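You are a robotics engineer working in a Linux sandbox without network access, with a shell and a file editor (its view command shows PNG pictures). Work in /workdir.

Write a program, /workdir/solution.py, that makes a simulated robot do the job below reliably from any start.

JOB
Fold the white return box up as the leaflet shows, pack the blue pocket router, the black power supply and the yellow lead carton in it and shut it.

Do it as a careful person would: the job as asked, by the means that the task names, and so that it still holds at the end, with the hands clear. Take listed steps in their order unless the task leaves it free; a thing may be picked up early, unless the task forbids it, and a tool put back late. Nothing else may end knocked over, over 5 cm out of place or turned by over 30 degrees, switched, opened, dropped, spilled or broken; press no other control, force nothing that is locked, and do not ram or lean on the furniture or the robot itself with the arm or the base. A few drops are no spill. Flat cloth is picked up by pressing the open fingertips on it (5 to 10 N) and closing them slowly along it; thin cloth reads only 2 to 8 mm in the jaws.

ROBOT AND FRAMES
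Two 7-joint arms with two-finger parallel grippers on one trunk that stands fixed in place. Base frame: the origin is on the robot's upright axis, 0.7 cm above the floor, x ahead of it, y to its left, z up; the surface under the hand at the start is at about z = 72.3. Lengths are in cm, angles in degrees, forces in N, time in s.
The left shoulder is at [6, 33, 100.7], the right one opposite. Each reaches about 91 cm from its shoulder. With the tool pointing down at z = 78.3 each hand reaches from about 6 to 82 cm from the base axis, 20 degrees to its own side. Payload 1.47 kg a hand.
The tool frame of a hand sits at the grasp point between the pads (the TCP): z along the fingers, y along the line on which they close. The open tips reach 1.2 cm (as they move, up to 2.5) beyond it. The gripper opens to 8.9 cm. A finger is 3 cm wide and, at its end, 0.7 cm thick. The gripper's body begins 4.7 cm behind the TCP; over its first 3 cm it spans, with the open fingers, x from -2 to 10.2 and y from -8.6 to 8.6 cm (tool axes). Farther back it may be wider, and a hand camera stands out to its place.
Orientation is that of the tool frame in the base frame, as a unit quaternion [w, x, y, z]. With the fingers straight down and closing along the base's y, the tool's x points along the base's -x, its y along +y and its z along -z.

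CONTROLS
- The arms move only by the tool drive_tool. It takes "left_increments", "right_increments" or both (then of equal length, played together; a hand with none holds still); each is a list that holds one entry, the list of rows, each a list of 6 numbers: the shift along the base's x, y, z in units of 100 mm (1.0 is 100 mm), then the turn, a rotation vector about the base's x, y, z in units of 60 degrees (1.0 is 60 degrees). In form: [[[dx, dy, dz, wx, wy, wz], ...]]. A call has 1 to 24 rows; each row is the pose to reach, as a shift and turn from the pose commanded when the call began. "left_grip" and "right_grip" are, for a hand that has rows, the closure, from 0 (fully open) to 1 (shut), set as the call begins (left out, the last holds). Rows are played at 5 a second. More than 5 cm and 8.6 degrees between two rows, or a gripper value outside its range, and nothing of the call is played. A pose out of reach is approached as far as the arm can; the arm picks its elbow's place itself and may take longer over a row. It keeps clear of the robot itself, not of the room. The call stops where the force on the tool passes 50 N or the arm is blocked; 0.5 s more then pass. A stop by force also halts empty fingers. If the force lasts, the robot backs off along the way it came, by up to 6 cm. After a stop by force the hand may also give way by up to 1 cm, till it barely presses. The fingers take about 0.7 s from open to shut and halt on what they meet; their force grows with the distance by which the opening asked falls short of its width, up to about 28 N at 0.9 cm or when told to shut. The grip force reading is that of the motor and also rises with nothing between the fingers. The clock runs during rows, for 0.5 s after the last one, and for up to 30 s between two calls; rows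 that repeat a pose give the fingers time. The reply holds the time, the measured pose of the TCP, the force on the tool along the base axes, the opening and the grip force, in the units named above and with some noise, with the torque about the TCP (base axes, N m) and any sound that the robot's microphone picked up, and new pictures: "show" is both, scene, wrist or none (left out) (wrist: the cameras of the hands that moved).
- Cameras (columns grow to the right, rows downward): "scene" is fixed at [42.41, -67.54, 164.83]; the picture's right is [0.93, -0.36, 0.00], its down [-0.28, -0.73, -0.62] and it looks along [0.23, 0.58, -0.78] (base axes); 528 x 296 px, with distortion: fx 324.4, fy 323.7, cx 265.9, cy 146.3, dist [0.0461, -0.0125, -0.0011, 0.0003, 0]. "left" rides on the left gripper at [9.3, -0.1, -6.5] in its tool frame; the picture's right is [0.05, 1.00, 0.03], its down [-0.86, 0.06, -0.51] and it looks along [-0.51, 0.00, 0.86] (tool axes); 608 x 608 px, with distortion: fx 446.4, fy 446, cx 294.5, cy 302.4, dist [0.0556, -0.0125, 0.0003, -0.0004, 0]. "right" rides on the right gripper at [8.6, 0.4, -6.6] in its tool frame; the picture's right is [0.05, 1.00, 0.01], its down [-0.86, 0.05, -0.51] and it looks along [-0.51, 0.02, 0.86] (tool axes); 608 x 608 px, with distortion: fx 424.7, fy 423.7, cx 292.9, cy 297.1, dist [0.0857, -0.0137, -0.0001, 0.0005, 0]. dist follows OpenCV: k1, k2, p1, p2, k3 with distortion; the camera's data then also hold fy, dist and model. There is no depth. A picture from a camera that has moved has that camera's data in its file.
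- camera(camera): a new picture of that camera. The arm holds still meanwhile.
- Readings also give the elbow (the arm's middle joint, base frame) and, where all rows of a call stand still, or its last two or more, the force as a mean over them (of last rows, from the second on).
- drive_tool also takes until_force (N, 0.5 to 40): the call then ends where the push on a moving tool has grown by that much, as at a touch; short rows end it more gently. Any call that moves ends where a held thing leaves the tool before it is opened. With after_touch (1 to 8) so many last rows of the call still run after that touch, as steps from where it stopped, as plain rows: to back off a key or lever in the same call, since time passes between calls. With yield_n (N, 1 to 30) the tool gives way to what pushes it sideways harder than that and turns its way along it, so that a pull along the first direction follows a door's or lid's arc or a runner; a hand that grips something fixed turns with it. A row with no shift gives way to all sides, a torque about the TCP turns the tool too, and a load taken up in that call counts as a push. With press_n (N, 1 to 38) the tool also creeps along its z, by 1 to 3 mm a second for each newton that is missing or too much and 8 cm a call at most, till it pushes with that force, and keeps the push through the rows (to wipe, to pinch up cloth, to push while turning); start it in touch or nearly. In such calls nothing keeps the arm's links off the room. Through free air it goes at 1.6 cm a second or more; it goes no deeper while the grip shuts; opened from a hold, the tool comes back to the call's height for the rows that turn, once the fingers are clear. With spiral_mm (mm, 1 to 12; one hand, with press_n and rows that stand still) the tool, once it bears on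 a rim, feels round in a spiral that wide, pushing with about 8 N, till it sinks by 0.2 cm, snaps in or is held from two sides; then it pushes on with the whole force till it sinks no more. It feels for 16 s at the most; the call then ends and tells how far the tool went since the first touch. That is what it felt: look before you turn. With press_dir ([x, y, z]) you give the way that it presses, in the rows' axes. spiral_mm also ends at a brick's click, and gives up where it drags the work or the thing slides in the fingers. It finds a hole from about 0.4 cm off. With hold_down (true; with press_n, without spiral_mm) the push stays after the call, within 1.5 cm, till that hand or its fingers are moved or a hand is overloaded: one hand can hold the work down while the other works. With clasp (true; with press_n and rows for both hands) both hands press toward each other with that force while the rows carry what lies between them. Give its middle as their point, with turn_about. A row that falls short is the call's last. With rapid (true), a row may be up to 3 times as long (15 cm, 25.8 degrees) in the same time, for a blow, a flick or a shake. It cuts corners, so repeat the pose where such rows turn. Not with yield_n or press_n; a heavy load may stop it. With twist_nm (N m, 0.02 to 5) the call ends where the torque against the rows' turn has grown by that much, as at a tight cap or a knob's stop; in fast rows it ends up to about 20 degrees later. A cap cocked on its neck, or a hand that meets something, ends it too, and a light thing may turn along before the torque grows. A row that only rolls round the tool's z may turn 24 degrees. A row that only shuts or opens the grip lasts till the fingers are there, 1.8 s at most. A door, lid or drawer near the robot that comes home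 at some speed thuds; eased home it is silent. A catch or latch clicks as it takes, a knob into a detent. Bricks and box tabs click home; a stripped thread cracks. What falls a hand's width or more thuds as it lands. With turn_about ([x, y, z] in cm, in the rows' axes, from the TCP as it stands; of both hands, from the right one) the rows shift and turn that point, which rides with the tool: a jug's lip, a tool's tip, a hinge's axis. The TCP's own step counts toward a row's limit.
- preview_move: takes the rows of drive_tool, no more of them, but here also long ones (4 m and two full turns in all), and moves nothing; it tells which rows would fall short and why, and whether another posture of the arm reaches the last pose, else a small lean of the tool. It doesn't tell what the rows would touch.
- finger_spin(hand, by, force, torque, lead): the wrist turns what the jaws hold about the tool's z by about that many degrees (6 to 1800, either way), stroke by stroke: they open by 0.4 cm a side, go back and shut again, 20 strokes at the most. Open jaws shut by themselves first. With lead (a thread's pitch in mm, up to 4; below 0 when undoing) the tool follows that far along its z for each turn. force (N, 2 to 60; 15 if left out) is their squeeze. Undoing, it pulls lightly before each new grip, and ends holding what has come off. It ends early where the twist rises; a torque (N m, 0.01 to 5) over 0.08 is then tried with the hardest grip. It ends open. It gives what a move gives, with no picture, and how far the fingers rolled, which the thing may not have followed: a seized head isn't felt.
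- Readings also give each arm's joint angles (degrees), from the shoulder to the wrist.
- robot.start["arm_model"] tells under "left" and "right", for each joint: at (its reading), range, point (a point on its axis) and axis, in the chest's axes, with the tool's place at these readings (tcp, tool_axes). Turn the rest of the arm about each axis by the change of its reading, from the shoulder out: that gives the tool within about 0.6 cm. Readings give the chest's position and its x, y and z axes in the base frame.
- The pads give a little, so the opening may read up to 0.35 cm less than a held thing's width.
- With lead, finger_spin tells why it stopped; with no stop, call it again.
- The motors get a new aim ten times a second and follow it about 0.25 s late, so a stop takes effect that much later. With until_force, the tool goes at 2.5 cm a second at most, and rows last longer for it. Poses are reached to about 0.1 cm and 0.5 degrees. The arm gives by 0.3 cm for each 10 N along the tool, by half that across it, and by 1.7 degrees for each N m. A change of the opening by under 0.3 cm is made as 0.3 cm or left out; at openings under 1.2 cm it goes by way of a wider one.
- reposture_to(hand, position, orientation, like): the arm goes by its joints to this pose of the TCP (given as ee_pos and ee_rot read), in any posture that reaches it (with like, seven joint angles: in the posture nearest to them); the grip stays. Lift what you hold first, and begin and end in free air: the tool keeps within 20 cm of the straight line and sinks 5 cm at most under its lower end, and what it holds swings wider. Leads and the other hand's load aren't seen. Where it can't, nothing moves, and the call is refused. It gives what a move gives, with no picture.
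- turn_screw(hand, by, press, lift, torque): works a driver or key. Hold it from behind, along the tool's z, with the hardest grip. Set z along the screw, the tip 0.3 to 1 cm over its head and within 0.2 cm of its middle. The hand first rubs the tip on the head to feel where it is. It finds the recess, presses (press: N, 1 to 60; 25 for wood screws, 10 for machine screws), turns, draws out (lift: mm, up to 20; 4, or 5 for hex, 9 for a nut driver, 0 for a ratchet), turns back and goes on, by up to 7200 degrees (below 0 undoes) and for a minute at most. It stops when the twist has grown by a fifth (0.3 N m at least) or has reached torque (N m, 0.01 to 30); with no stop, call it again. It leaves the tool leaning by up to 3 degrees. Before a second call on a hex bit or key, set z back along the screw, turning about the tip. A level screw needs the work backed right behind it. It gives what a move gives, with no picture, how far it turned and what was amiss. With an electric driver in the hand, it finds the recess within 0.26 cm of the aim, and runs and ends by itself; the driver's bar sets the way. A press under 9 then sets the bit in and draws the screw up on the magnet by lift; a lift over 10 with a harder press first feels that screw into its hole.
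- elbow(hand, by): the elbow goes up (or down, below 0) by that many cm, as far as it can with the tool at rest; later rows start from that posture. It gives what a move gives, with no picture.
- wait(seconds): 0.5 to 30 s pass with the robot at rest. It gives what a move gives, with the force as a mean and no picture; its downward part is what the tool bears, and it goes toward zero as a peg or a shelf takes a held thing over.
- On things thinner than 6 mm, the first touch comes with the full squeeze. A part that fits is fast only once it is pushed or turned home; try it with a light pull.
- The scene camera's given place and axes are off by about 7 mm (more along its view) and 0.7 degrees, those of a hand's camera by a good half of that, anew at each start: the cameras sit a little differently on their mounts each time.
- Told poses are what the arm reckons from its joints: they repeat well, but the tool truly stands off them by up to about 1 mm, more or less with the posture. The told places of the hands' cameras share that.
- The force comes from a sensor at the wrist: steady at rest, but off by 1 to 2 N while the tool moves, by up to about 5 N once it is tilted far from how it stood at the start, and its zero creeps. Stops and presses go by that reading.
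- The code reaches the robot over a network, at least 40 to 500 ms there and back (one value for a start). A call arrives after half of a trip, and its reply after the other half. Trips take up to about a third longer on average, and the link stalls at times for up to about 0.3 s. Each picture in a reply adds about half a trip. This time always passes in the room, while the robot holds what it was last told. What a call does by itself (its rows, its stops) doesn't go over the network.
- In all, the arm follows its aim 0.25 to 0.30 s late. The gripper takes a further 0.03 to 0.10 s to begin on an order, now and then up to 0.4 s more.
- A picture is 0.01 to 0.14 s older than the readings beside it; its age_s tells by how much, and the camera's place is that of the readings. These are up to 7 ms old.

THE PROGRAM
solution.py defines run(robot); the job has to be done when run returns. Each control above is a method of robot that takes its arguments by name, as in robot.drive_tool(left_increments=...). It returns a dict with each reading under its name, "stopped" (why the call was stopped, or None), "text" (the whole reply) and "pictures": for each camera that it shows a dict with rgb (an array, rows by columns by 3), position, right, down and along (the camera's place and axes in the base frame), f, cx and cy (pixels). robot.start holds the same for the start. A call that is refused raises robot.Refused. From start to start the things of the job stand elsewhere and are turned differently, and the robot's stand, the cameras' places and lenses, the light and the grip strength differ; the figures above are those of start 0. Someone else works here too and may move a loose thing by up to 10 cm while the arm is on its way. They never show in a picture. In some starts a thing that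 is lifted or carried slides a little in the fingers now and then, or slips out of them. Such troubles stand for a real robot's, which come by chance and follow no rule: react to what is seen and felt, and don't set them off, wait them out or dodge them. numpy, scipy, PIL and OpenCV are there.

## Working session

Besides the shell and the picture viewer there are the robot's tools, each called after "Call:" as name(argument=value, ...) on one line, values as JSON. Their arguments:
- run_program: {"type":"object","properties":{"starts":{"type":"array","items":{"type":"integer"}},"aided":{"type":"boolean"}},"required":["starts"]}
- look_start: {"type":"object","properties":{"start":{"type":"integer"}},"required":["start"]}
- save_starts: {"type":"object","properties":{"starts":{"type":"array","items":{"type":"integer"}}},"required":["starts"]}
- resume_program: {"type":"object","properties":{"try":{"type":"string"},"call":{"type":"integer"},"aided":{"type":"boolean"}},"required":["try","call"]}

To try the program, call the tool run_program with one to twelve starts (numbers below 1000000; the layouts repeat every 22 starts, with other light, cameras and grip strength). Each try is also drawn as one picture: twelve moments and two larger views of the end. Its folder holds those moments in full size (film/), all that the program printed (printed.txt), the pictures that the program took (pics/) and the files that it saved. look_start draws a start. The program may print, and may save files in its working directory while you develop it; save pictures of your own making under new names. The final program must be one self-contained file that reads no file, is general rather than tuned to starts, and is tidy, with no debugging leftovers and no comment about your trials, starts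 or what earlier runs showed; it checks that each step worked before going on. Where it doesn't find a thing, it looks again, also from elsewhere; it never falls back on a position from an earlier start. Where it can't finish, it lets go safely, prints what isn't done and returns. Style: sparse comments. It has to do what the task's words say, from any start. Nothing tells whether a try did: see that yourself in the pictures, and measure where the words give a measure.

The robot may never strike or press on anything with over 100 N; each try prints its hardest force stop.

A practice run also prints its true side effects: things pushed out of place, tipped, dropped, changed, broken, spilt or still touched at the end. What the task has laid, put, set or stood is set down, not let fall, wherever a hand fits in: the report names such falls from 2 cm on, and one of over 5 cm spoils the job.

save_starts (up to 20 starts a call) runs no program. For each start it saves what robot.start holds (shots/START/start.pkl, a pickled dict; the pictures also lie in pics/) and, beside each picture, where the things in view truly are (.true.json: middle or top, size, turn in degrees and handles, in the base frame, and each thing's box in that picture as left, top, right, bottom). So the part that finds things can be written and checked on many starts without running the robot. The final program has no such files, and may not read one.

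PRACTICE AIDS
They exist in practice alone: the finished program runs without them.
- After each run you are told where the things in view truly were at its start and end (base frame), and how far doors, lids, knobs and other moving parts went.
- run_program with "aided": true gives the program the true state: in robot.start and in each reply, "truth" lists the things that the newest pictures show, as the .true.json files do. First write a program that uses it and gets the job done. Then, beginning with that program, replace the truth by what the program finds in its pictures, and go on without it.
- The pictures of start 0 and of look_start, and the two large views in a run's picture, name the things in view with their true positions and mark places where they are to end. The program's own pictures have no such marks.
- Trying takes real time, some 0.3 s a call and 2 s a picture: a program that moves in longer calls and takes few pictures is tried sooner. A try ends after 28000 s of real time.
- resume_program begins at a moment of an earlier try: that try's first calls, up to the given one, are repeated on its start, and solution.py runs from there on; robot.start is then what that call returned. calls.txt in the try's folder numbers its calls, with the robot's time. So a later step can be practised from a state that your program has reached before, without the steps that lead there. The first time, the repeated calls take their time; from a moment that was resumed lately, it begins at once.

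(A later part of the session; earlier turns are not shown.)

```bash
cd /workdir && sed -n 283,358p job.py
```

```text
        """Folds a side, wing or flap far enough over for it to spring back to where it belongs."""
        out, flat = PANELS[name][2], self.box[name] < 15
        if flat and self.depth(self.box.to_base(hinge + length * out)) < -1.2:
            start, ramp, height, shoulder = -2, 22, .5, 0
        else:
            start, ramp, height, shoulder = np.clip(self.box[name] - 2, 85 / length, 80), 0, 1.3, .5 * bool(contact[1])
            if flat:
                self.prise(h, hinge, out, length, rot(np.cross(out, Z), 1) @ down(split_turn(turn)[0]), contact)

        def on_edge(a, gap=0, inward=0, onward=0):
            early = np.interp(a, (35, 85), (1, 0))
            return arc(hinge + (gap + early * shoulder) * out, out, a, length, rot(np.cross(Z, out), early * ramp) @ turn,
                       contact - (.6 + early * (height - .6)) * Z, inward, onward)

        entry = on_edge(start, 1.4)
        if self.at(h)[2] > 5:
            self.go(h, entry._replace(point=entry.point * (1, 1, 0) + 9 * Z))
        self.go(h, entry, step=2, rest=2)
        self.go(h, *[on_edge(a, 0, 8 - .07 * a, min(4, .2 * (a - start))) for a in (start, *np.arange(start + 5, 88, 10), 90)],
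                step=1, rest=2)
        over = [arc(hinge, out, a, length - .75, turn, contact, 0, 3) for a in np.arange(100, top, 10)]
        self.go(h, *over, arc(hinge, out, top, length - .8, turn, contact, 0, push), rest=2)
        self.hands.wait(dwell)
        self.go(h, *[arc(hinge, out, a, length - .5, turn, contact) for a in np.arange(top - 15, 85, -15)],
                arc(hinge, out, 80, length + .3, turn, contact), arc(hinge, out, 85, length + 4, turn, contact))

    def fold_sides(self):
        for s in (1, -1):
            name = 'side', s
            for attempt in tries(5, lambda: self.box[name] > 81, 'a side does not stay up'):
                self.hold(self.rear, -3 * s, 3)
                self.guesses = angles(name, 0, 110)
                self.fold(self.fore, name, PANELS[name][1], 4.7, down(-90), END + .47 * s * Y, 150 + 3 * attempt, 8 + 2 * attempt, 30)
                self.release()
                self.box.update({name: 86, ('front ear', s): -11, ('back ear', s): -11})
                self.look()

    def fold_ear(self, end, s):
        name = end + ' ear', s
        _, hinge, out, _ = PANELS[name]
        # A back ear that stands out catches on the back wall as that comes up, and levers the front wall open.
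        h, dwell = (self.fore, 2) if end == 'front' else (self.rear, 30)

        def way(a, z=.9, gap=0):
            c, sine = cs(a)
            along, normal = c * out - s * sine * X, s * c * X + sine * out
            turn = down(heading(out) + np.clip(wrap(heading(normal) - heading(out)), -48, 48))
            reach = max(abs(normal @ turn) @ (1.5, .47, 0), abs(normal @ turn) @ (.85, 1.25, 0))
            return Way(vec(10.15 * s, hinge[1], z) + 4 * along + (reach + CARD / 2 + gap) * normal, turn)

        for attempt in tries(4, lambda: self.box[name] > 70, 'an ear does not stay in'):
            start = max(self.box[name] - 10, 0)
            self.guesses = angles(name, -15, 125)
            self.go(h, way(start, 9, 2.3), way(start, 5.5, 2.3))
            self.go(h, way(start, .9, 2.3), step=1.2)
            self.go(h, *[way(a) for a in (*np.arange(start, 155, 12), 158 + 3 * attempt)], step=1.5, rest=dwell + 15 * attempt)
            self.go(h, way(135), way(115), way(95), way(75), way(65), way(65, 9))
            self.box[name] = 84
            self.look()

    def fold_ears(self):
        for end, h, v in (('front', self.rear, 5.5), ('back', self.fore, -5)):
            if min(self.box[end + ' ear', s] for s in (1, -1)) <= 70:
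                self.hold(h, 0, v, 25)
                for s in (1, -1):
                    self.fold_ear(end, s)
                self.release()
                self.look()

    def square_sides(self):
        """Folding the ears leaves the sides leaning out, which lifts the ears into the way of the inner wall."""
        for s in (1, -1):
            square = arc(PANELS['side', s][1] - 2 * Y, s * X, 91, 4.15, down(-90), END + .47 * s * Y, 0, 3)
            beside, above = (square._replace(point=square.point + (1.8 * s, 0, z), force=None) for z in (0, 4))
            self.go(self.fore, above, beside, step=2)
            self.go(self.fore, square, step=.3, rest=5)
```

```bash
cd /workdir && cat core.py && cat dev.py && cat exp_lb.py
```

```text
"""Folds the return box, packs the three things into it and shuts the lid."""
from collections import namedtuple
from contextlib import contextmanager, suppress

import cv2
import numpy as np
from scipy.spatial.transform import Rotation

X, Y, Z = np.eye(3)
SIDE = {'left': 1, 'right': -1}
TIP = 2.43
END = np.array([0, 0, TIP])
JOINT_STIFFNESS = np.array([1570, 1200, 732, 740, 639, 788, 1e4]) * 100
MOST_GIVE = 2.8


class Failed(Exception):
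    """A step did not work."""


class OutOfReach(Failed):
    """An arm fell short of a pose."""


def vec(*a):
    return np.array(a, float)


def norm(a):
    return float(np.linalg.norm(a))


def cs(deg):
    return np.cos(np.radians(deg)), np.sin(np.radians(deg))


def wrap(deg, period=360):
    return (deg + period / 2) % period - period / 2


def heading(d):
    return float(np.degrees(np.arctan2(d[1], d[0])))


def from_rotvec(w):
    return cv2.Rodrigues(np.array(w, float))[0]


def to_rotvec(R):
    return Rotation.from_matrix(R).as_rotvec()


def rot(axis, deg):
    return from_rotvec(np.radians(deg) * np.asarray(axis))


def down(camera, toward=0, lean=0):
    """Fingers down, the camera at one azimuth and the hand leaning toward another."""
    return rot(rot(Z, toward) @ Y, lean) @ rot(Z, camera) @ np.diag([1., -1, -1])


def split_turn(R):
    """The camera's azimuth and the lean, as a rotation vector."""
    camera = heading((R[0, 0] - R[1, 1], R[1, 0] + R[0, 1]))
    return camera, to_rotvec(R @ down(camera).T)


class Arm:
    def __init__(self, model, chest):
        self.at = np.array(model['at'])
        self.points = np.array(model['point']) + chest
        self.axes = np.array(model['axis'])
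        self.tcp = np.array(model['tcp']) + chest
        self.shoulder = self.points[0]

    def chain(self, angles):
        R, t, points, axes = np.eye(3), np.zeros(3), [], []
        for p, a, turn in zip(self.points, self.axes, angles - self.at):
            p, a = R @ p + t, R @ a
            points.append(p)
            axes.append(a)
            Q = rot(a, turn)
            R, t = Q @ R, Q @ (t - p) + p
        return R @ self.tcp + t, np.array(points), np.array(axes)

    def roll(self, pose):
        """The arm's bearing, and the camera's azimuth within the wrist's range about it."""
        bearing = heading(pose[0] - self.shoulder)
        return bearing, bearing + wrap(split_turn(pose[1])[0] - bearing)

    def spare_reach(self, pose):
        p, z = pose[0] - self.shoulder, pose[1][:, 2]
        out = p - z * (p @ z)
        return 64.9 - norm(p - 24.7 * z - 7.6 * out / norm(out))

    def within_reach(self, pose):
        radial = rot(Z, heading(pose[0] - self.shoulder)) @ X
        return pose[0] - 1.1 * max(.6 - self.spare_reach(pose), 0) * radial, pose[1]


class Hands:
    """Both arms, in the base frame. A pose is the TCP's position and its rotation matrix."""

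    def __init__(self, robot):
        self.robot = robot
        self.last = robot.start
        chest = np.array(self.last['chest position'])
        self.arm = {h: Arm(self.last['arm_model'][h], chest) for h in SIDE}
        self.aim = {h: self.pose(h) for h in SIDE}
        self.zero = {h: np.zeros(3) for h in SIDE}
        self.heard = ''

    def pose(self, h):
        w, x, y, z = self.last[h + '_ee_rot']
        return vec(*self.last[h + '_ee_pos']), Rotation.from_quat([x, y, z, w]).as_matrix()

    def force(self, h):
        return vec(*self.last.get(h + '_mean force', self.last[h + '_contact_force'])) - self.zero[h]

    def tare(self, h):
        self.zero[h] = self.zero[h] + self.force(h)

    def opening(self, h):
        return self.last[h + '_gripper_width']

    def pressing(self, h, pose, force):
        """The aim at which the springy arm stands at this pose and exerts this force."""
        tcp, points, axes = self.arm[h].chain(np.array(self.last[h + '_joint angles']))
        z = pose[1][:, 2]
        give = np.cross(axes, tcp + TIP * z - points) @ force / JOINT_STIFFNESS
        shift = np.cross(axes, tcp - points).T @ give + .021 * force + .011 * z * (z @ force)
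        share = MOST_GIVE / max(norm(shift), MOST_GIVE)
        return pose[0] + share * shift, from_rotvec(share * axes.T @ give) @ pose[1]

    def between(self, h, a, b, n):
        az0, az1 = self.arm[h].roll(a)[1], self.arm[h].roll(b)[1]
        lean0, lean1 = split_turn(a[1])[1], split_turn(b[1])[1]
        return [(a[0] + t * (b[0] - a[0]), from_rotvec(lean0 + t * (lean1 - lean0)) @ down(az0 + t * (az1 - az0)))
                for t in np.arange(1, n + 1) / n]

    def rows_needed(self, h, a, b, step):
        turn = abs(self.arm[h].roll(a)[1] - self.arm[h].roll(b)[1])
        turn += np.degrees(norm(split_turn(a[1])[1] - split_turn(b[1])[1]))
        return int(np.ceil(max(norm(b[0] - a[0]) / step, turn / 8, 1)))

    def move(self, goals, step=4., rest=0, grip=None, **options):
        """Drives each hand through its poses. Tells whether an asked-for touch ended the move."""
        paths = {h: [self.aim[h]] for h in goals}
        for poses in zip(*goals.values()):
            n = max(self.rows_needed(h, paths[h][-1], pose, step) for h, pose in zip(goals, poses))
            for h, pose in zip(goals, poses):
                paths[h] += self.between(h, paths[h][-1], pose, n)
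        paths = {h: path[1:] + path[-1:] * rest for h, path in paths.items()}
        total = len(next(iter(paths.values())))
        for rows in np.array_split(np.arange(total), -(-total // 24)):
            call = dict(options)
            for h, path in paths.items():
                p, R = self.aim[h]
                call[h + '_increments'] = [[np.r_[(path[i][0] - p) / 10, np.degrees(to_rotvec(path[i][1] @ R.T)) / 60].tolist()
                                            for i in rows]]
                if grip is not None:
                    call[h + '_grip'] = float(np.clip(grip, 0, 1))
            self.note(self.robot.drive_tool(**call))
            self.aim.update({h: path[rows[-1]] for h, path in paths.items()})
            stopped = self.last['stopped']
            halted = [h for h in SIDE if stopped or f'{h} hand out of reach' in self.last['text']]
            self.aim.update({h: self.pose(h) for h in halted})
            if stopped and 'until_force' in options:
                return True
            if halted:
                raise Failed(stopped) if stopped else OutOfReach('a pose was out of reach')
        return False

    def settle(self, h):
        """For a hand at rest in free air: takes its measured pose as its aim if the two have drifted apart."""
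        if norm(self.pose(h)[0] - self.aim[h][0]) > .5 and norm(self.force(h)) < 4:
            self.aim[h] = self.pose(h)

    def note(self, reply):
        self.last = reply
        self.heard += str(reply.get('heard') or '')

    def wait(self, seconds):
        self.note(self.robot.wait(seconds=seconds))

    def lookout(self, h):
        return vec(55, 38 * SIDE[h], 113), down(90 * SIDE[h], -90 * SIDE[h], 12)

    def elbow_up(self, h):
        """Goes high over the table in the plain posture with the elbow up."""
        pose = self.lookout(h)
        bearing, camera = self.arm[h].roll(pose)
        sign = np.sign(self.arm[h].axes[0][2])
        like = vec(sign * bearing, 10, 0, 90, 0, 80, sign * (bearing - camera))
        x, y, z, w = Rotation.from_matrix(pose[1]).as_quat().tolist()
        try:
            self.note(self.robot.reposture_to(hand=h, position=pose[0].tolist(), orientation=[w, x, y, z], like=like.tolist()))
            self.aim[h] = self.pose(h)
        except self.robot.Refused:
            self.move({h: [pose]})

    def unwind(self, h):
        """An arm winds its shoulder and wrist round as it works, and would in time meet a joint's end."""
        if max(map(abs, self.last[h + '_joint angles'][:5:2])) > 50:
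            with suppress(OutOfReach):
                self.move({h: [self.lookout(h)]})
            self.elbow_up(h)

    def picture(self, camera):
        return self.robot.camera(camera=camera)['pictures'][camera]


import pickle, sys, traceback, base64, zlib
np.set_printoptions(precision=2,suppress=True,linewidth=200)
_LOG={}; _S=dict(n=0,T={},looks=[],job=None)
def log(*a,f='log.txt'):
    if f not in _LOG: _LOG[f]=open(f,'w')
    print(*a,file=_LOG[f],flush=True)
import builtins
def print(*a,**k):
    if 'file' in k: return builtins.print(*a,**k)
    log('PRINT',_S['n'],*[str(x)[:150] for x in a]); _S['tr']=_S.get('tr',0)+1
    if _S['tr']>=MAXTR: raise SystemError('enough')
MAXTR=6
def tr(r): return {t['name'].replace('white return box ',''):t for t in r.get('truth',[])}
TN={'front':'front wall','top':'wall top','inner':'inner wall','back':'back wall','lid':'lid','flap':'lid flap'}
def tname(job,n):
    if isinstance(n,str): return TN.get(n)
    return ('right ' if n[1]*SIDE[job.rear]>0 else 'left ')+{'wing':'lid wing'}.get(n[0],n[0])
def short(n): return n if isinstance(n,str) else n[0].replace('front ','f').replace('back ','b')+'+-'[n[1]<0]
class Spy:
    def __init__(s,robot): s.r=robot; s.start=robot.start; s.Refused=robot.Refused
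    def __getattr__(s,k):
        def call(**a):
            r=getattr(s.r,k)(**a); _S['n']+=1; job=_S['job']
            if k=='camera': _S['T'].update(tr(r)); return r
            fr=[f for f in traceback.extract_stack() if f.name not in ('call','move','go','go_both','wait','traced')][-1]
            t=f"{_S['n']} {fr.name}:{fr.lineno}"
            log(t,*[f"{h[0]}{np.round(r[h+'_ee_pos']).astype(int)}{np.round(r[h+'_joint angles']).astype(int)}{np.round(r[h+'_elbow']).astype(int)}" for h in SIDE],f='joints.log')
            if job is not None and job.rear:
                old=job.hands.last; job.hands.last=r
                for h,c in ((job.fore,'F'),(job.rear,'B')):
                    if h+'_increments' in a:
                        t+=f" {c}{job.at(h)}{np.round(job.felt(h),1)}"
                        if h+'_grip' in a or r[h+'_gripper_width']>.2: t+=f" g{a.get(h+'_grip',-1):.2f} w{r[h+'_gripper_width']} {r[h+'_gripper_force']}"
                job.hands.last=old
            ex={q:str(v)[:100] for q,v in r.items() if v is not None and q!='t' and not q.startswith(('left_','right_','chest','text','truth','pictures','left joints','right joints','stops so far','stopped '))}
            log(t,ex or '',f='calls.log')
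            if ex and 'as was asked' not in str(ex): log('  !',t,ex)
            return r
        return call
def state(job):
    return base64.b64encode(zlib.compress(pickle.dumps(dict(n=_S['n'],box=dict(job.box),held=job.held and (job.held[0],tuple(job.held[1])),aim=job.hands.aim,zero=job.hands.zero,
        things=[{k:v for k,v in vars(t).items() if k in('at','yaw','size')} for t in job.things],model=_S['model'],**{k:getattr(job,k) for k in ('mounts','edge','fore','rear','white','room','locked','packed')})))).decode()
def report(job,tag):
    job.share=_S['Q'].get(id(job.box),0)
    T=_S['T']; b=job.box; t=f"{_S['n']} {tag} t{job.hands.last['t']:.0f} q{getattr(job,'share',0):.2f} ({b['x']:.1f},{b['y']:.1f},{b['yaw']:.1f})"
    if 'back wall' in T:
        t+=f" err{-b.from_base(np.array(T['back wall']['pivot']))+(0,8.15,.15)}"
        for n in ('front wall',):
            if n in T: t+=f"{-b.from_base(np.array(T[n]['pivot']))[0]:.2f}"
    old=_S.setdefault('old',{}); n0=len(t)
    for n in PANELS:
        tv=T.get(tname(job,n),{}).get('now'); v=(round(b[n]),None if tv is None else round(tv)); o=old.get(n,(0,0))
        if abs(v[0]-o[0])>2 or (v[1] is not None and abs(v[1]-(o[1] or 0))>2): t+=f" {short(n)} {v[0]}"+('' if tv is None else f'/{v[1]}'); old[n]=v
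    log(t,f='calls.log')
    if len(t)>n0 or tag!='hold' or job.share<.6: log(t)
def peek(job,tag='',cam=None):
    _S['T']={}; job.hands.picture(cam or job.fore); T=_S['T']; old=_S.setdefault('pk',{}); t=f"{_S['n']} {tag} "+' '.join(f"{job.at(h)[1:]}{np.round(job.felt(h),1)[1:]}" for h in (job.fore,job.rear) if not (job.held and job.held[0]==h))
    for n in PANELS:
        v=T.get(tname(job,n),{}).get('now')
        if v is not None and abs(v-old.get(n,job.box[n]))>1.5: old[n]=v; t+=f" {short(n)} {v:.0f}"
    log(t,f='log.txt' if tag else 'calls.log')
def trace(cls,name,after):
    f=getattr(cls,name)
    def traced(self,*a,**k):
        if name in('look',): _S['T']={}; before=dict(self.box)
        r=f(self,*a,**k); after(self,r,*a,**k)
        if name=='look':
            _S['looks'].append(dict(n=_S['n'],before=before,args=(a,k),after=dict(self.box),T=_S['T'],state=state(self),poses={h:(self.hands.pose(h),self.hands.opening(h)) for h in SIDE}))
            pickle.dump(_S['looks'],open('looks.pkl','wb'))
        return r
    setattr(cls,name,traced)
def after_notice(job,r,thing,views,around=None,**k):
    t=_S['T'].get(thing.name); s=f"  {_S['n']} {thing.name[:5]} {r}"
    if r: s+=f" {thing.at[:2]} {thing.yaw:.0f} {thing.size}"
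    if t and r: s+=f" err{(thing.at-t['centre'])[:2]} {wrap(thing.yaw-t['yaw']-90*(t['size'][1]>t['size'][0]),180):.0f}"
    elif t: s+=f" true {t['centre']}"
    if t:
        for v in views[-2:]: _S.setdefault('N',[]).append(dict(n=v.n,h=v.name,pose=v.pose,opening=v.opening,mount=v.mount.copy(),white=job.white[v.name],edge=job.edge,thing=thing.name[:5].strip(),c=np.array(t['centre'][:2]),yaw=t['yaw']+90*(t['size'][1]>t['size'][0]),close=around is not None))
        pickle.dump(_S['N'],open('notices.pkl','wb'))
    log(s,f='log.txt' if not r or len(views)!=2 else 'calls.log')
trace(Bench,'measure',lambda job,r,*a:_S.setdefault('Q',{}).update({id(r[0]):r[1]}))
trace(Bench,'look',lambda job,r,*a,**k:report(job,[f.name for f in traceback.extract_stack() if f.name not in('traced','<lambda>')][-1]))
trace(Folder,'survey',lambda job,r:(log('edge',job.edge[0],round(heading(job.edge[1]),1))))
trace(Bench,'view',lambda job,r,h,*a:vars(r).update(n=_S['n'],pose=job.hands.pose(h),opening=job.hands.opening(h)))
PEEK=set()
def after_go(job,r,h,*a,**k):
    f=[f.name for f in traceback.extract_stack() if f.name not in('traced','after_go')][-1]
    if f in PEEK and any(w.force is not None for w in a): peek(job,f)
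trace(Bench,'go',after_go)
trace(Packer,'notice',after_notice)
trace(Packer,'__init__',lambda job,r,robot:_S.update(job=job,model=robot.start['arm_model']))
def restore(robot,blob):
    blob=min(blob,key=lambda b:norm(np.array(b[0])-np.r_[robot.start['left_ee_pos'],robot.start['right_ee_pos']]))[1]
    d=pickle.loads(zlib.decompress(base64.b64decode(blob))); robot.start['arm_model']=d.pop('model'); robot.start.setdefault('chest position',[0,0,100.7])
    robot.start={**robot.start,**robot.r.wait(seconds=.5)}
    job=Packer(robot); _S['n']=d.pop('n')+1; job.box=Box(d.pop('box')); h=d.pop('held'); job.held=h and (h[0],Way(*h[1])); job.hands.aim=d.pop('aim'); job.hands.zero=d.pop('zero')
    for t,v in zip(job.things,d.pop('things')): vars(t).update(v)
    vars(job).update(d)
    if not job.held: job.hands.aim={h:job.hands.pose(h) for h in SIDE}
    return job
_run=run
def run(robot):
    try:
        if 'BLOB' in globals(): resumed(restore(Spy(robot),BLOB))
        else: _run(Spy(robot))
    except Exception: log(traceback.format_exc()[-500:] if "enough" not in traceback.format_exc()[-30:] else "ABORT")
def tr3(tag):
    _S['T']={}; job.hands.picture(job.fore); job.hands.picture(job.rear); T=_S['T']
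    log(tag,job.at(job.fore)[1:],np.round(job.felt(job.fore),1),[T.get(n,{}).get('now') for n in ('front wall','wall top','inner wall','left side','right side','back wall')])
job.held=None; job.hands.aim={h:job.hands.pose(h) for h in SIDE}
job.box=job.box.changed(TRAY); job.locked=TRAY; job.look(); tr3('start')
def way(a, gap=0, push=0):
    return arc(PANELS['back'][1], -Y, a + 8, 16.6 + gap, down(-90, -90, 20), BACK_EDGE, push)
job.hold(job.rear, 0, 10.8, 30, 28)
job.go(job.fore, way(20, 4), way(0, 1), step=2); job.hands.tare(job.fore)
job.go(job.fore, way(0, 0, 9), step=.4, rest=1); tr3('push')
for a in range(8,57,8):
    job.go(job.fore, way(a-4, 0, 9), way(a, 0, 9)); tr3(a)
job.go(job.fore, *[way(a, 0, 7) for a in range(56, 35, -4)]); tr3('36')
job.go(job.fore, *[way(a, 0, 7) for a in range(32, 19, -4)]); tr3('20')
job.go(job.fore, way(20, .5), way(20, 3)); tr3('off')
```

```bash
cd /workdir && cat pack.py
```

```text
OVERVIEWS = (20, 28), (12, 44), (26, 44), (24, 14), (4, 24)
CLEAR = 20
OPEN = 8.9
MOST_ATTEMPTS = 7
TABLE_GRID = np.arange(15, 105.), np.arange(-70, 71.)


def closure(opening):
    return 1 - opening / OPEN


def tip_length(opening):
    return np.sqrt(5.5 ** 2 - (opening / 2 - .9) ** 2) - 3


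class Packer(Folder):
    def __init__(self, robot):
        super().__init__(robot)
        self.things = things_to_pack()
        self.room, self.packed = None, []

    def notice(self, thing, views, around=None):
        found = [spot_thing(view, self.white[view.name], thing, self.edge, around) for view in views]
        best = max(filter(None, found), key=lambda match: match[0], default=None)
        if best:
            _, thing.at, thing.yaw, thing.size = best
        return bool(best)

    def overview(self, depth, y):
        """Both cameras look down from this far beyond the table's edge, leaning where the arms fall short."""
        for h in SIDE:
            self.rise(h, CLEAR)
        x = self.edge[0][0] + depth
        turn = down(0, 180, 28 + 1.3 * max(x - 60, 0))
        self.hands.move({h: [(vec(min(x, 60), s * y, self.box['z'] + 35), turn)] for h, s in SIDE.items()}, grip=1, rest=2)
        return [self.view(h) for h in SIDE]

    def search(self, thing):
        if not any(self.notice(thing, self.overview(*place)) for place in OVERVIEWS):
            raise Failed(f'the {thing.name} was not found')

    def find_things(self):
        """Finds the three things, and maps how far each place on the table is from anything else that stands there."""
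        views = self.survey()[2:] + self.overview(*OVERVIEWS[0]) + self.overview(*OVERVIEWS[1])
        points = grid(*TABLE_GRID, self.box['z'])
        free = np.any([wood_seen(view, self.white[view.name], points, self.edge) for view in views], 0) | (self.depth(points) < 2)
        free |= on_blank(self.box, points, 2)
        for thing in self.things:
            if not self.notice(thing, views):
                self.search(thing)
            free |= np.linalg.norm(points - thing.at, axis=-1) < 8
        free = cv2.morphologyEx(np.uint8(free), cv2.MORPH_CLOSE, np.ones((3, 3)))
        self.room = cv2.distanceTransform(free, cv2.DIST_L2, 5)

    def room_at(self, point):
        return self.room[tuple(int(np.clip(round(p - axis[0]), 0, len(axis) - 1)) for p, axis in zip(point, TABLE_GRID))]

    def hand_for(self, point):
        return max(SIDE, key=lambda h: self.spare(h, point))

    def over_lid(self, points, margin):
        u, v, _ = self.box.from_base(points).T
        return self.box['back'] > 10 and np.any((abs(u) < 10 + margin) & (v > 15 - margin) & (v < 28 + margin))

    def camera_for(self, h, point, yaw):
        """The better of the two ways to turn the hand, for the wrist's range and for the camera's room."""
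        bearing = heading(point - self.hands.arm[h].shoulder)

        def cost(azimuth):
            camera, roll = point + 10 * rot(Z, azimuth) @ X, abs(wrap(azimuth - bearing))
            return 100 * (roll > 160) + 30 * self.over_lid(camera, 4) - 3 * min(self.room_at(camera), 6) + roll / 60

        return min((yaw, yaw + 180), key=cost)

    def travel(self, h, pose, grip):
        """Takes an empty hand over the box to a pose, with the other hand out of its way."""
        other = 'left' if h == 'right' else 'right'
        height = max(self.box.height() + 4, 9)
        for hand in SIDE:
            self.rise(hand, height)
        aside = vec(46, 34 * SIDE[other], self.box['z'] + 28), down(50 * SIDE[other])
        if norm(self.hands.aim[other][0] - aside[0]) > 1:
            self.hands.move({other: [aside]})
        self.hands.unwind(h)
        above = np.maximum(pose[0], (-np.inf, -np.inf, self.box['z'] + height + TIP))
        self.hands.move({h: [self.hands.arm[h].within_reach((above, pose[1])), pose]}, grip=grip, rest=2)

    def seen_in_place(self, h, thing):
        """Looks at a thing from where the hand is, else from two other sides, else all over the table."""
        at, yaw, home = thing.at, thing.yaw, self.hands.aim[h]
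        bearing = heading(at - self.hands.arm[h].shoulder)
        seen = self.notice(thing, [self.view(h)], at)
        for camera, lean in ((0, 22), (70 * SIDE[h], 12)):
            if not seen:
                turn = down(bearing + camera, bearing + 180, lean)
                self.rise(h, CLEAR)
                above = self.hands.aim[h]
                self.hands.move({h: [self.hands.arm[h].within_reach((at - 24 * turn[:, 2], turn))]}, rest=2)
                seen = self.notice(thing, [self.view(h)], at)
                self.hands.move({h: [above, home]})
        if not seen:
            self.search(thing)
        return seen and norm(thing.at - at) < 2.5 and abs(wrap(thing.yaw - yaw, 180)) < 15

    def pull_closer(self, h, thing):
        """Draws a thing that is too far off for an upright grip nearer, under the leaning fingertips."""
        arm = self.hands.arm[h]
        bearing = heading(thing.at - arm.shoulder)
        away = rot(Z, bearing) @ X
        for lean in range(16, 56, 2):
            turn = down(bearing, bearing + 180, lean)
            if arm.spare_reach((thing.at + 6 * Z - turn @ BACK_EDGE, turn)) > 3:
                break
        self.travel(h, arm.within_reach((thing.at - 22 * turn[:, 2], turn)), 1)
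        if not self.seen_in_place(h, thing):
            return
        position = thing.at - turn @ BACK_EDGE - .8 * away
        self.hands.move({h: [(position + 4.2 * Z, turn)]}, rest=1)
        if self.hands.move({h: [(position + 1.3 * Z, turn)]}, step=.2, until_force=2):
            position, pull = self.hands.pose(h)[0], (3.5 - 1.15 * self.spare(h, thing.at)) * away
            self.hands.move({h: [self.hands.pressing(h, (position - share * pull, turn), -6 * Z - drag * away)
                                 for share, drag in ((0, 0), (.1, 2), (1, 2))]}, step=.4, rest=1)
            thing.at = thing.at - pull
        self.rise(h, 7)

    def set_jaws(self, h, opening):
        # The call can stop as if a thing had left the jaws while they only brush it.
        with suppress(Failed):
            self.hands.move({h: [self.hands.aim[h]]}, grip=closure(opening), rest=2)

    def squeeze(self, h, width):
        """Shuts the jaws step by step until something halts them."""
        for opening in np.arange(width + .5, width - 1.5, -.35):
            self.set_jaws(h, opening)
            if self.hands.opening(h) > opening + .15 and self.hands.last[h + '_gripper_force'] > 12:
                return self.hands.opening(h) < width + 1
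        return False

    def pick(self, h, thing):
        camera, width = split_turn(self.hands.aim[h][1])[0], thing.size[1]
        turn = down(camera + wrap(thing.yaw - camera, 180))
        grasp = thing.at + (.6 + CARD * self.in_box(thing.at) + tip_length(width)) * Z
        self.hands.move({h: [(grasp + 6 * Z, turn)]}, grip=closure(width + 2.2 - self.in_box(thing.at)), step=3, rest=1)
        if not self.hands.move({h: [(grasp, turn)]}, step=.4, until_force=4) and self.squeeze(h, width):
            return True
        self.set_jaws(h, self.hands.opening(h) + 1)
        return False

    def half_open(self, h):
        return 1.5 < self.hands.opening(h) < 7

    def gripping(self, h):
        """A stop leaves the jaws slack, so slack jaws are first shut a little."""
        if self.half_open(h) and self.hands.last[h + '_gripper_force'] <= 5:
            self.set_jaws(h, self.hands.opening(h) - .35)
        return self.half_open(h) and self.hands.last[h + '_gripper_force'] > 5

    def set_down(self, h, height):
        """Lowers a gripped thing until it touches, at about this height of the hand, and lets go of it."""
        position, turn = self.hands.aim[h]
        for z, step, force in ((height + .8, .5, 3), (height - .5, .12, 2)):
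            if not self.gripping(h) or z < position[2] and self.hands.move({h: [(vec(*position[:2], z), turn)]}, step=step, until_force=force):
                break
        self.set_jaws(h, self.hands.opening(h) + 1)

    def carry(self, h, thing, a, b):
        """Takes a gripped thing from over one place to over another, as low as the box allows."""
        path = [a] + self.hands.between(h, a, b, self.hands.rows_needed(h, a, b, 2.5))
        path = [(position + self.box.passing_height(position) * Z, turn) for position, turn in path]
        try:
            self.hands.move({h: [self.hands.arm[h].within_reach(pose) for pose in path]}, step=2.5, rest=1)
        finally:
            position, turn = self.hands.pose(h)
            thing.at, thing.yaw = vec(*position[:2], self.box['z']), split_turn(turn)[0]
        if not self.gripping(h):
            raise Failed(f'the {thing.name} slipped out')

    def put(self, h, thing, place, camera):
        """Sets a gripped thing down at a place. Where there is no room for it, it goes back."""
        start = self.hands.aim[h]
        end = place + (start[0][2] - self.box['z'] - CARD * self.in_box(start[0])) * Z, down(camera)
        self.carry(h, thing, start, end)
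        if self.hands.move({h: [(end[0] + 1.3 * Z, end[1])]}, step=.5, until_force=3) and self.gripping(h):
            self.carry(h, thing, end, start)
            end = start
        self.set_down(h, end[0][2])
        self.rise(h, 11, 1.5)
        self.set_jaws(h, OPEN)

    def bring(self, thing, lies_well, destination):
        """Moves a thing until it is seen to lie well."""
        for _ in range(12):
            h = self.hand_for(thing.at)
            if self.spare(h, thing.at) < .8:
                self.pull_closer(h, thing)
                continue
            self.travel(h, self.hands.arm[h].within_reach((thing.at + 13 * Z, down(self.camera_for(h, thing.at, thing.yaw)))), 0)
            seen = self.seen_in_place(h, thing)
            if seen and not lies_well(thing) and self.pick(h, thing):
                self.put(h, thing, *destination(h, thing))
                seen = self.seen_in_place(h, thing)
            if seen and lies_well(thing):
                return
        raise Failed(f'the {thing.name} could not be brought to its place')

    def in_the_way(self, points, goal, margin=0):
        def covers(box, v, half):
            return np.any(np.all(abs(box.from_base(points)[:, :2] - (0, v)) - margin < half, 1))

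        return (covers(goal, 7.7, (21, 27.7)) or covers(goal, 7, (6, 32))
                or any(covers(box, 7, (16, 26.5)) for box in self.drag_path(goal)[1:]))

    def parking_place(self, h, thing, goal):
        shape = thing.outline() - thing.at
        places = grid(np.arange(28, 76., 1.5), SIDE[h] * np.arange(10, 53., 1.5), self.box['z']).reshape(-1, 3)
        for place in sorted(places, key=lambda p: norm(p - thing.at)):
            if (self.depth(place) > 7 and self.room_at(place) > 9 and 4 < self.spare(h, place) < 42
                    and all(norm(place - other.at) > 11 for other in self.things if other is not thing)
                    and not self.in_the_way(place + shape, goal, 2.5)):
                return place, self.camera_for(h, place, thing.yaw)
        raise Failed(f'there is no room to put the {thing.name} aside')

    def clear_table(self, goal, far_ones=False):
        def lies_well(thing):
            return not self.in_the_way(thing.outline(), goal) and not (far_ones and self.spare(self.hand_for(thing.at), thing.at) < 1.5)

        for thing in sorted(self.things, key=lambda thing: -abs(thing.at[1])):
            if not lies_well(thing):
                self.bring(thing, lies_well, lambda h, thing: self.parking_place(h, thing, goal))

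    def lay_out(self):
        goal = self.working_place()
        self.clear_table(goal)
        self.look()
        for _ in tries(6, lambda: self.box.apart(goal) < .9, 'the flat box does not slide into reach'):
            self.drag(goal)
            self.look()
        self.clear_table(self.box, True)
        self.look()

    def in_box(self, point):
        return bool(self.locked) and within(PANELS['base'][3], self.box.from_base(point))

    def lies_inside(self, thing):
        """Whether it is clear of the wings, the flap and the places of the things that are still to come."""
        u, v, _ = points = self.box.from_base(thing.outline()).T
        for other in self.things:
            half = other.size[::1 if other.across else -1] / 2 - .3
            if other is not thing and other.name not in self.packed and np.all(abs(points[:2].T - other.slot) < half, 1).any():
                return False
        return np.all(abs(u) < 9.1) and np.all(abs(v - .6) < 7.4)

    def slot(self, h, thing):
        return self.box.to_base((*thing.slot, CARD)), heading(self.box.frame()[1] @ (X if thing.across else -Y))

    def pack(self):
        for thing in self.things:
            for _ in tries(3, lambda: thing.name in self.packed, f'the {thing.name} does not lie in the box'):
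                self.bring(thing, self.lies_inside, self.slot)
                for h in SIDE:
                    self.rise(h, CLEAR)
                self.look()
                if self.lies_inside(thing):
                    self.packed.append(thing.name)

    def let_go(self):
        """Sets down what is gripped and draws both hands back, the one that holds the box last."""
        order, self.held = sorted(SIDE, key=lambda h: bool(self.held) and self.held[0] == h), None
        for h in order:
            if self.half_open(h):
                self.set_down(h, self.box['z'] + 2.8)
            position, turn = self.hands.aim[h]
            try:
                if position[2] < self.box['z'] + 26:
                    self.hands.move({h: [self.hands.arm[h].within_reach((position - 7 * turn[:, 2], turn))]}, step=1.5)
                self.rise(h, CLEAR)
            except OutOfReach:
                self.hands.unwind(h)

    def carry_out(self, step):
        """Tries a step a few times, letting go and looking again after each mishap."""
        mishap = None
        for attempt in range(MOST_ATTEMPTS + 1):
            try:
                if mishap:
                    self.let_go()
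                    if attempt == MOST_ATTEMPTS:
                        break
                    if isinstance(mishap, OutOfReach):
                        for h in SIDE:
                            self.hands.unwind(h)
                    if self.room is not None:
                        self.look()
                step()
                return True
            except (Failed, self.hands.robot.Refused) as trouble:
                print('Trouble:', trouble)
                mishap = trouble
        return False


def run(robot):
    job = Packer(robot)
    steps = [('find the box and the three things', job.find_things), ('lay the box out', job.lay_out),
             ('fold the sides', job.fold_sides), ('fold the ears', job.fold_ears), ('fold the front wall', job.fold_front),
             ('raise the back wall', job.raise_back), ('fold the wings', job.fold_wings), ('fold the flap', job.fold_flap),
             ('stand the box on its bottom', job.rock_forward), ('pack the things', job.pack), ('shut the lid', job.shut_lid),
             ('leave the box wholly on the table', job.slide_onto_table), ('draw the hands back', job.let_go)]
    while steps and job.carry_out(steps[0][1]):
        del steps[0]
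    if steps:
        print('Not done:', ', '.join(what for what, _ in steps))
```

```bash
cd /workdir && cat runs/090_start1044/log.txt | cut -c1-260 | head -50; echo ----; head -30 runs/090_start1044/calls.log | cut -c1-220
```

```text
PRINT 230 Trouble: the box does not look as it should
PRINT 235 Trouble: the box does not look as it should
PRINT 240 Trouble: the box does not look as it should
PRINT 245 Trouble: the box does not look as it should
250 carry_out t630 q0.36 (51.3,-7.5,85.1) err[-0.34 -4.12  0.05]-0.25 front 63/40 top 45/54 inner 63/60 back 0/19 side+ 84/86 fear+ 90/82 bear+ 80/78 side- 87/87 fear- 90/83 bear- 84/82
253 secure_front t644 q0.54 (51.5,-4.9,84.8) err[-0.36 -1.54  0.05]-0.35 front 56/40 top 50/54 inner 68/60
260 hold t655 q0.66 (51.8,-3.7,84.8) err[-0.1  -0.25  0.05]-0.08 front 44/40 inner 72/60
  ! 280 press_wall:1071 F[-0.19 -7.56  4.93][-1.4 -3.2 24.8] B[-0.3   3.76  0.81][-0.1  0.7 28.4] {'heard': 'click, click'}
288 fold_front t722 q0.35 (51.8,-3.5,84.6) err[-0.17 -0.03  0.05]0.00 front 90/89 top 90/89 inner 90/90 back 0/10 side+ 90/90 fear+ 90/90 side- 90/90 fear- 90/90
STEP secure_front True
PRINT 295 Trouble: the box does not look as it should
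PRINT 301 Trouble: the box does not look as it should
ABORT
----
223 press_wall:1069 F[ 0.04 -7.86  5.82][-0.4 -0.   0.3] 
224 press_wall:1071 F[-0.71 -8.06  3.52][ 0.  -0.2  1. ] 
225 press_wall:1073 F[-0.02 -7.84  6.03][-0.   0.1 -0.2] 
226 rise:749 B[-0.01  9.6  10.93][-0.1 -0.  -0.5] 
227 rise:749 F[-0.01 -7.81 11.03][-0.   0.2  0. ] 
228 look:790 F[  0.05 -12.    16.96][-0.1 -0.1 -0. ] g1.00 w0.0 22.4 B[-0.01 12.99 16.96][-0.4  0.2 -0.2] g1.00 w0.0 22.4 
231 let_go:1546 B[ 0.02 13.02 24.  ][-0.   0.3 -0.4] 
232 let_go:1546 F[  0.04 -11.96  24.04][-0.   0.4  0.1] 
233 look:790 F[ -0.   -11.99  17.06][ 0.4  0.4 -0.3] g1.00 w0.0 22.3 B[ 0.02 12.96 16.89][ 0.2  0.  -0.4] g1.00 w0.0 22.6 
236 let_go:1546 B[ 0.01 12.98 24.  ][-0.3  0.1 -0.2] 
237 let_go:1546 F[  0.04 -12.02  24.11][-0.   0.2 -0.2] 
238 look:790 F[  0.04 -11.97  17.  ][ 0.5  0.5 -0.4] g1.00 w0.0 22.8 B[ 0.05 13.03 16.93][ 0.  -0.1 -0.7] g1.00 w0.0 23.3 
241 let_go:1546 B[-0.03 13.01 23.93][ 0.  -0.2 -0.6] 
242 let_go:1546 F[  0.   -12.    24.03][-0.1  0.4 -0.2] 
243 look:790 F[ -0.   -11.99  17.03][ 0.6  0.5 -0.7] g1.00 w0.0 22.9 B[-0.   13.03 16.9 ][ 0.2 -0.1 -0.4] g1.00 w0.0 22.6 
246 let_go:1546 B[-0.02 13.01 24.01][-0.3 -0.2 -0.2] 
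247 let_go:1546 F[ -0.03 -12.01  24.  ][ 0.2  0.5 -0.2] 
248 look:790 F[  0.01 -12.05  16.99][ 0.5  0.6 -0.5] g1.00 w0.0 22.8 B[ 0.01 12.98 16.92][ 0.4 -0.1 -0.4] g1.00 w0.0 22.9 
250 carry_out t630 q0.36 (51.3,-7.5,85.1) err[-0.34 -4.12  0.05]-0.25 front 63/40 top 45/54 inner 63/60 back 0/19 side+ 84/86 fear+ 90/82 bear+ 80/78 side- 87/87 fear- 90/83 bear- 84/82
251 look:790 F[  0.02 -11.98  17.01][ 0.2  0.6 -0.1] g1.00 w0.0 22.8 B[ 0.   13.   16.96][-0.1 -0.  -0.2] g1.00 w0.0 22.5 
253 secure_front t644 q0.54 (51.5,-4.9,84.8) err[-0.36 -1.54  0.05]-0.35 front 56/40 top 50/54 inner 68/60
254 hold:758 B[0.01 5.12 9.58][-0.1  0.2 -0.3] 
255 hold:759 B[0.03 5.11 1.83][0.2 0.2 0. ] 
256 hold:761 B[0.03 5.12 1.84][0.1 0.1 0.1] 
257 hold:764 B[-0.01  5.1   0.79][-1.3 -1.2 30.1] 
258 look:790 F[ -0.04 -12.    17.08][ 0.4  0.7 -0. ] g1.00 w0.0 23.1 
260 hold t655 q0.66 (51.8,-3.7,84.8) err[-0.1  -0.25  0.05]-0.08 front 44/40 inner 72/60
261 square_sides:1009 F[12.46 -1.99  4.33][ 0.4  0.4 -0.1] B[-0.27  3.8   0.79][-0.8 -1.3 29.9] 
262 square_sides:1010 F[10.81 -1.99  4.35][ 7.7  2.4 -1.9] B[-0.29  3.8   0.79][-1.9 -1.8 29.5] 
263 square_sides:1011 F[12.52 -2.04  8.39][ 0.4  0.2 -0.1] B[-0.29  3.8   0.79][-0.  -1.8 28.5] 
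```

```bash
cd /workdir && cat runs/089_start1044/log.txt | cut -c1-220 | head -30; echo ----; cat runs/088_start1044/log.txt | cut -c1-220 | head -50; ls runs | tail -20
```

```text
225 resumed t539 q0.65 (51.7,-8.9,85.7) err[-0.11  0.09  0.05]-0.01 front 90/89 top 90/90 inner 90/89 side+ 90/90 fear+ 90 bear+ 81 side- 90/90 fear- 90/90 bear- 85
start [-12.12  17.02] [-0.2 -0.   0.1] [89.4, 89.8, 89.3, 89.9, 89.9, 0.2]
234 hold t551 q0.64 (51.7,-9.0,85.6) err[-0.09  0.04  0.05]-0.03 bear+ 81/79 bear- 85/83
push [-9.65  1.89] [-2.2 -8.9  3.2] [90.5, 89.7, 89.4, 89.9, 89.9, -0.0]
8 [-9.21  4.02] [-0.9 -8.7  1.3] [90.5, 89.7, 89.4, 89.9, 89.8, 7.5]
16 [-8.46  6.13] [-0.7 -9.2  2.3] [90.5, 89.7, 89.4, 89.9, 89.5, 15.3]
24 [-7.46  8.16] [ 0.4 -7.9  0.4] [90.2, 85.6, 93.5, 89.7, 88.7, 23.0]
32 [-6.2  10.01] [ 1.2 -7.6  1. ] [89.8, 76.0, 102.9, 89.0, 88.1, 31.0]
40 [-4.48 11.81] [-0.9 -6.6  5.8] [90.3, 76.0, 102.9, 88.7, 88.4, 39.5]
48 [-2.67 13.24] [ 1.  -4.5  4.2] [90.5, 76.0, 102.9, 88.7, 88.5, 47.4]
56 [-0.66 14.43] [ 0.7 -4.1  5.5] [90.5, 76.0, 102.9, 88.7, 88.5, 55.5]
36 [-5.18 11.13] [ 1.4 -4.   3.3] [90.5, 76.0, 102.9, 88.7, 88.5, 35.8]
20 [-7.92  7.32] [-1.  -5.1  2.6] [90.5, 76.0, 102.9, 88.7, 88.5, 19.7]
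off [-10.59   8.75] [-0.   0.3 -0.2] [89.6, 76.0, 102.8, 88.7, 88.5, 18.6]
----
21 survey t39 q0.82 (56.9,3.7,52.0) err[-0.12  0.02  0.05]-0.04
edge [41.2  0.  73.4] -3.7
  29 blue  True [ 55.44 -30.93] 82 [7.78 5.6 ] err[-0.06  0.17] 0
  29 black True [52.45 43.49] 166 [5.99 3.91] err[-0.05 -0.01] -3
  29 yello True [ 47.05 -25.71] 104 [8.93 4.44] err[-0.25 -0.01] 0
  32 blue  True [ 55.51 -31.15] 82 [7.6  5.54] err[ 0.01 -0.05] 0
  46 blue  True [ 62.47 -36.98] 83 [7.59 5.57] err[-0.03 -0.08] 1
  48 yello True [ 47.19 -25.24] 104 [8.6  4.71] err[-0.11  0.46] 0
  63 yello True [ 47.57 -41.67] 104 [8.92 4.69] err[-0.03  0.23] 0
66 lay_out t112 q0.85 (56.9,3.7,52.1) err[-0.15  0.01  0.05]-0.05
76 lay_out t130 q0.85 (52.6,-7.3,78.9) err[-0.14  0.08  0.05]-0.08
85 lay_out t143 q0.82 (52.0,-8.8,85.0) err[-0.11  0.02  0.05]-0.05
94 lay_out t155 q0.79 (51.8,-9.0,86.0) err[-0.08  0.03  0.05]-0.03
97 lay_out t157 q0.80 (51.8,-9.0,85.9) err[-0.07  0.03  0.05]-0.03
123 fold_sides t234 q0.84 (51.7,-9.0,86.0) err[-0.12  0.03  0.05]-0.07 side+ 87/88 fear+ -12/-13 bear+ -14
130 hold t247 q0.77 (51.7,-9.0,85.9) err[-0.11  0.02  0.05]-0.08 bear+ -15/-13
143 fold_sides t298 q0.84 (51.7,-9.0,86.0) err[-0.14  0.03  0.05]-0.08 side- 87/88 fear- -12/-13 bear- -16/-13
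158 fold_ear t326 q0.88 (51.7,-9.0,85.8) err[-0.07  0.02  0.05]-0.06 side+ 83/84 fear+ 80/82
166 fold_ear t344 q0.84 (51.7,-9.0,85.9) err[-0.07  0.01  0.05]-0.05 side- 83/84 fear- 80/82 bear- -11/-13
172 fold_ears t352 q0.83 (51.7,-9.0,86.0) err[-0.13  0.04  0.05]-0.07 bear- -16/-13
187 fold_ear t381 q0.88 (51.7,-9.0,86.0) err[-0.18  0.04  0.05]-0.13 bear+ 81/80
195 fold_ear t398 q0.85 (51.6,-9.0,86.1) err[-0.2   0.02  0.05]-0.12 bear- 84/82
201 fold_ears t406 q0.73 (51.6,-9.0,86.1) err[-0.2   0.02  0.05]-0.10
221 fold_front t440 q0.71 (51.7,-9.0,86.1) err[-0.18  0.02  0.05]-0.07 top 8/8 inner 7/5
  ! 250 tuck_inner_wall:1060 F[-0.09 -5.53  0.94][-0.3  0.2  0.2] B[-0.08  5.22  0.85][-0.4  0.4  1.5] {'stopped': 'stopped in row 3 (left hand): the force on the tool passed its limit at 50 N (the readings are from '}
PRINT 250 Trouble: stopped in row 3 (left hand): the force on the tool passed its limit at 50 N (the readings are from after the stop); the commanded pose is now the mea
ABORT
082_start1032
083_start1030
084_start1023
084_start1030
085_start1030
086_start1030
087_start1044
087_start1045
087_start1046
087_start1047
087_start1048
087_start1049
087_start1050
087_start1051
087_start1052
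087_start1053
087_start1054
088_start1044
089_start1044
090_start1044
```

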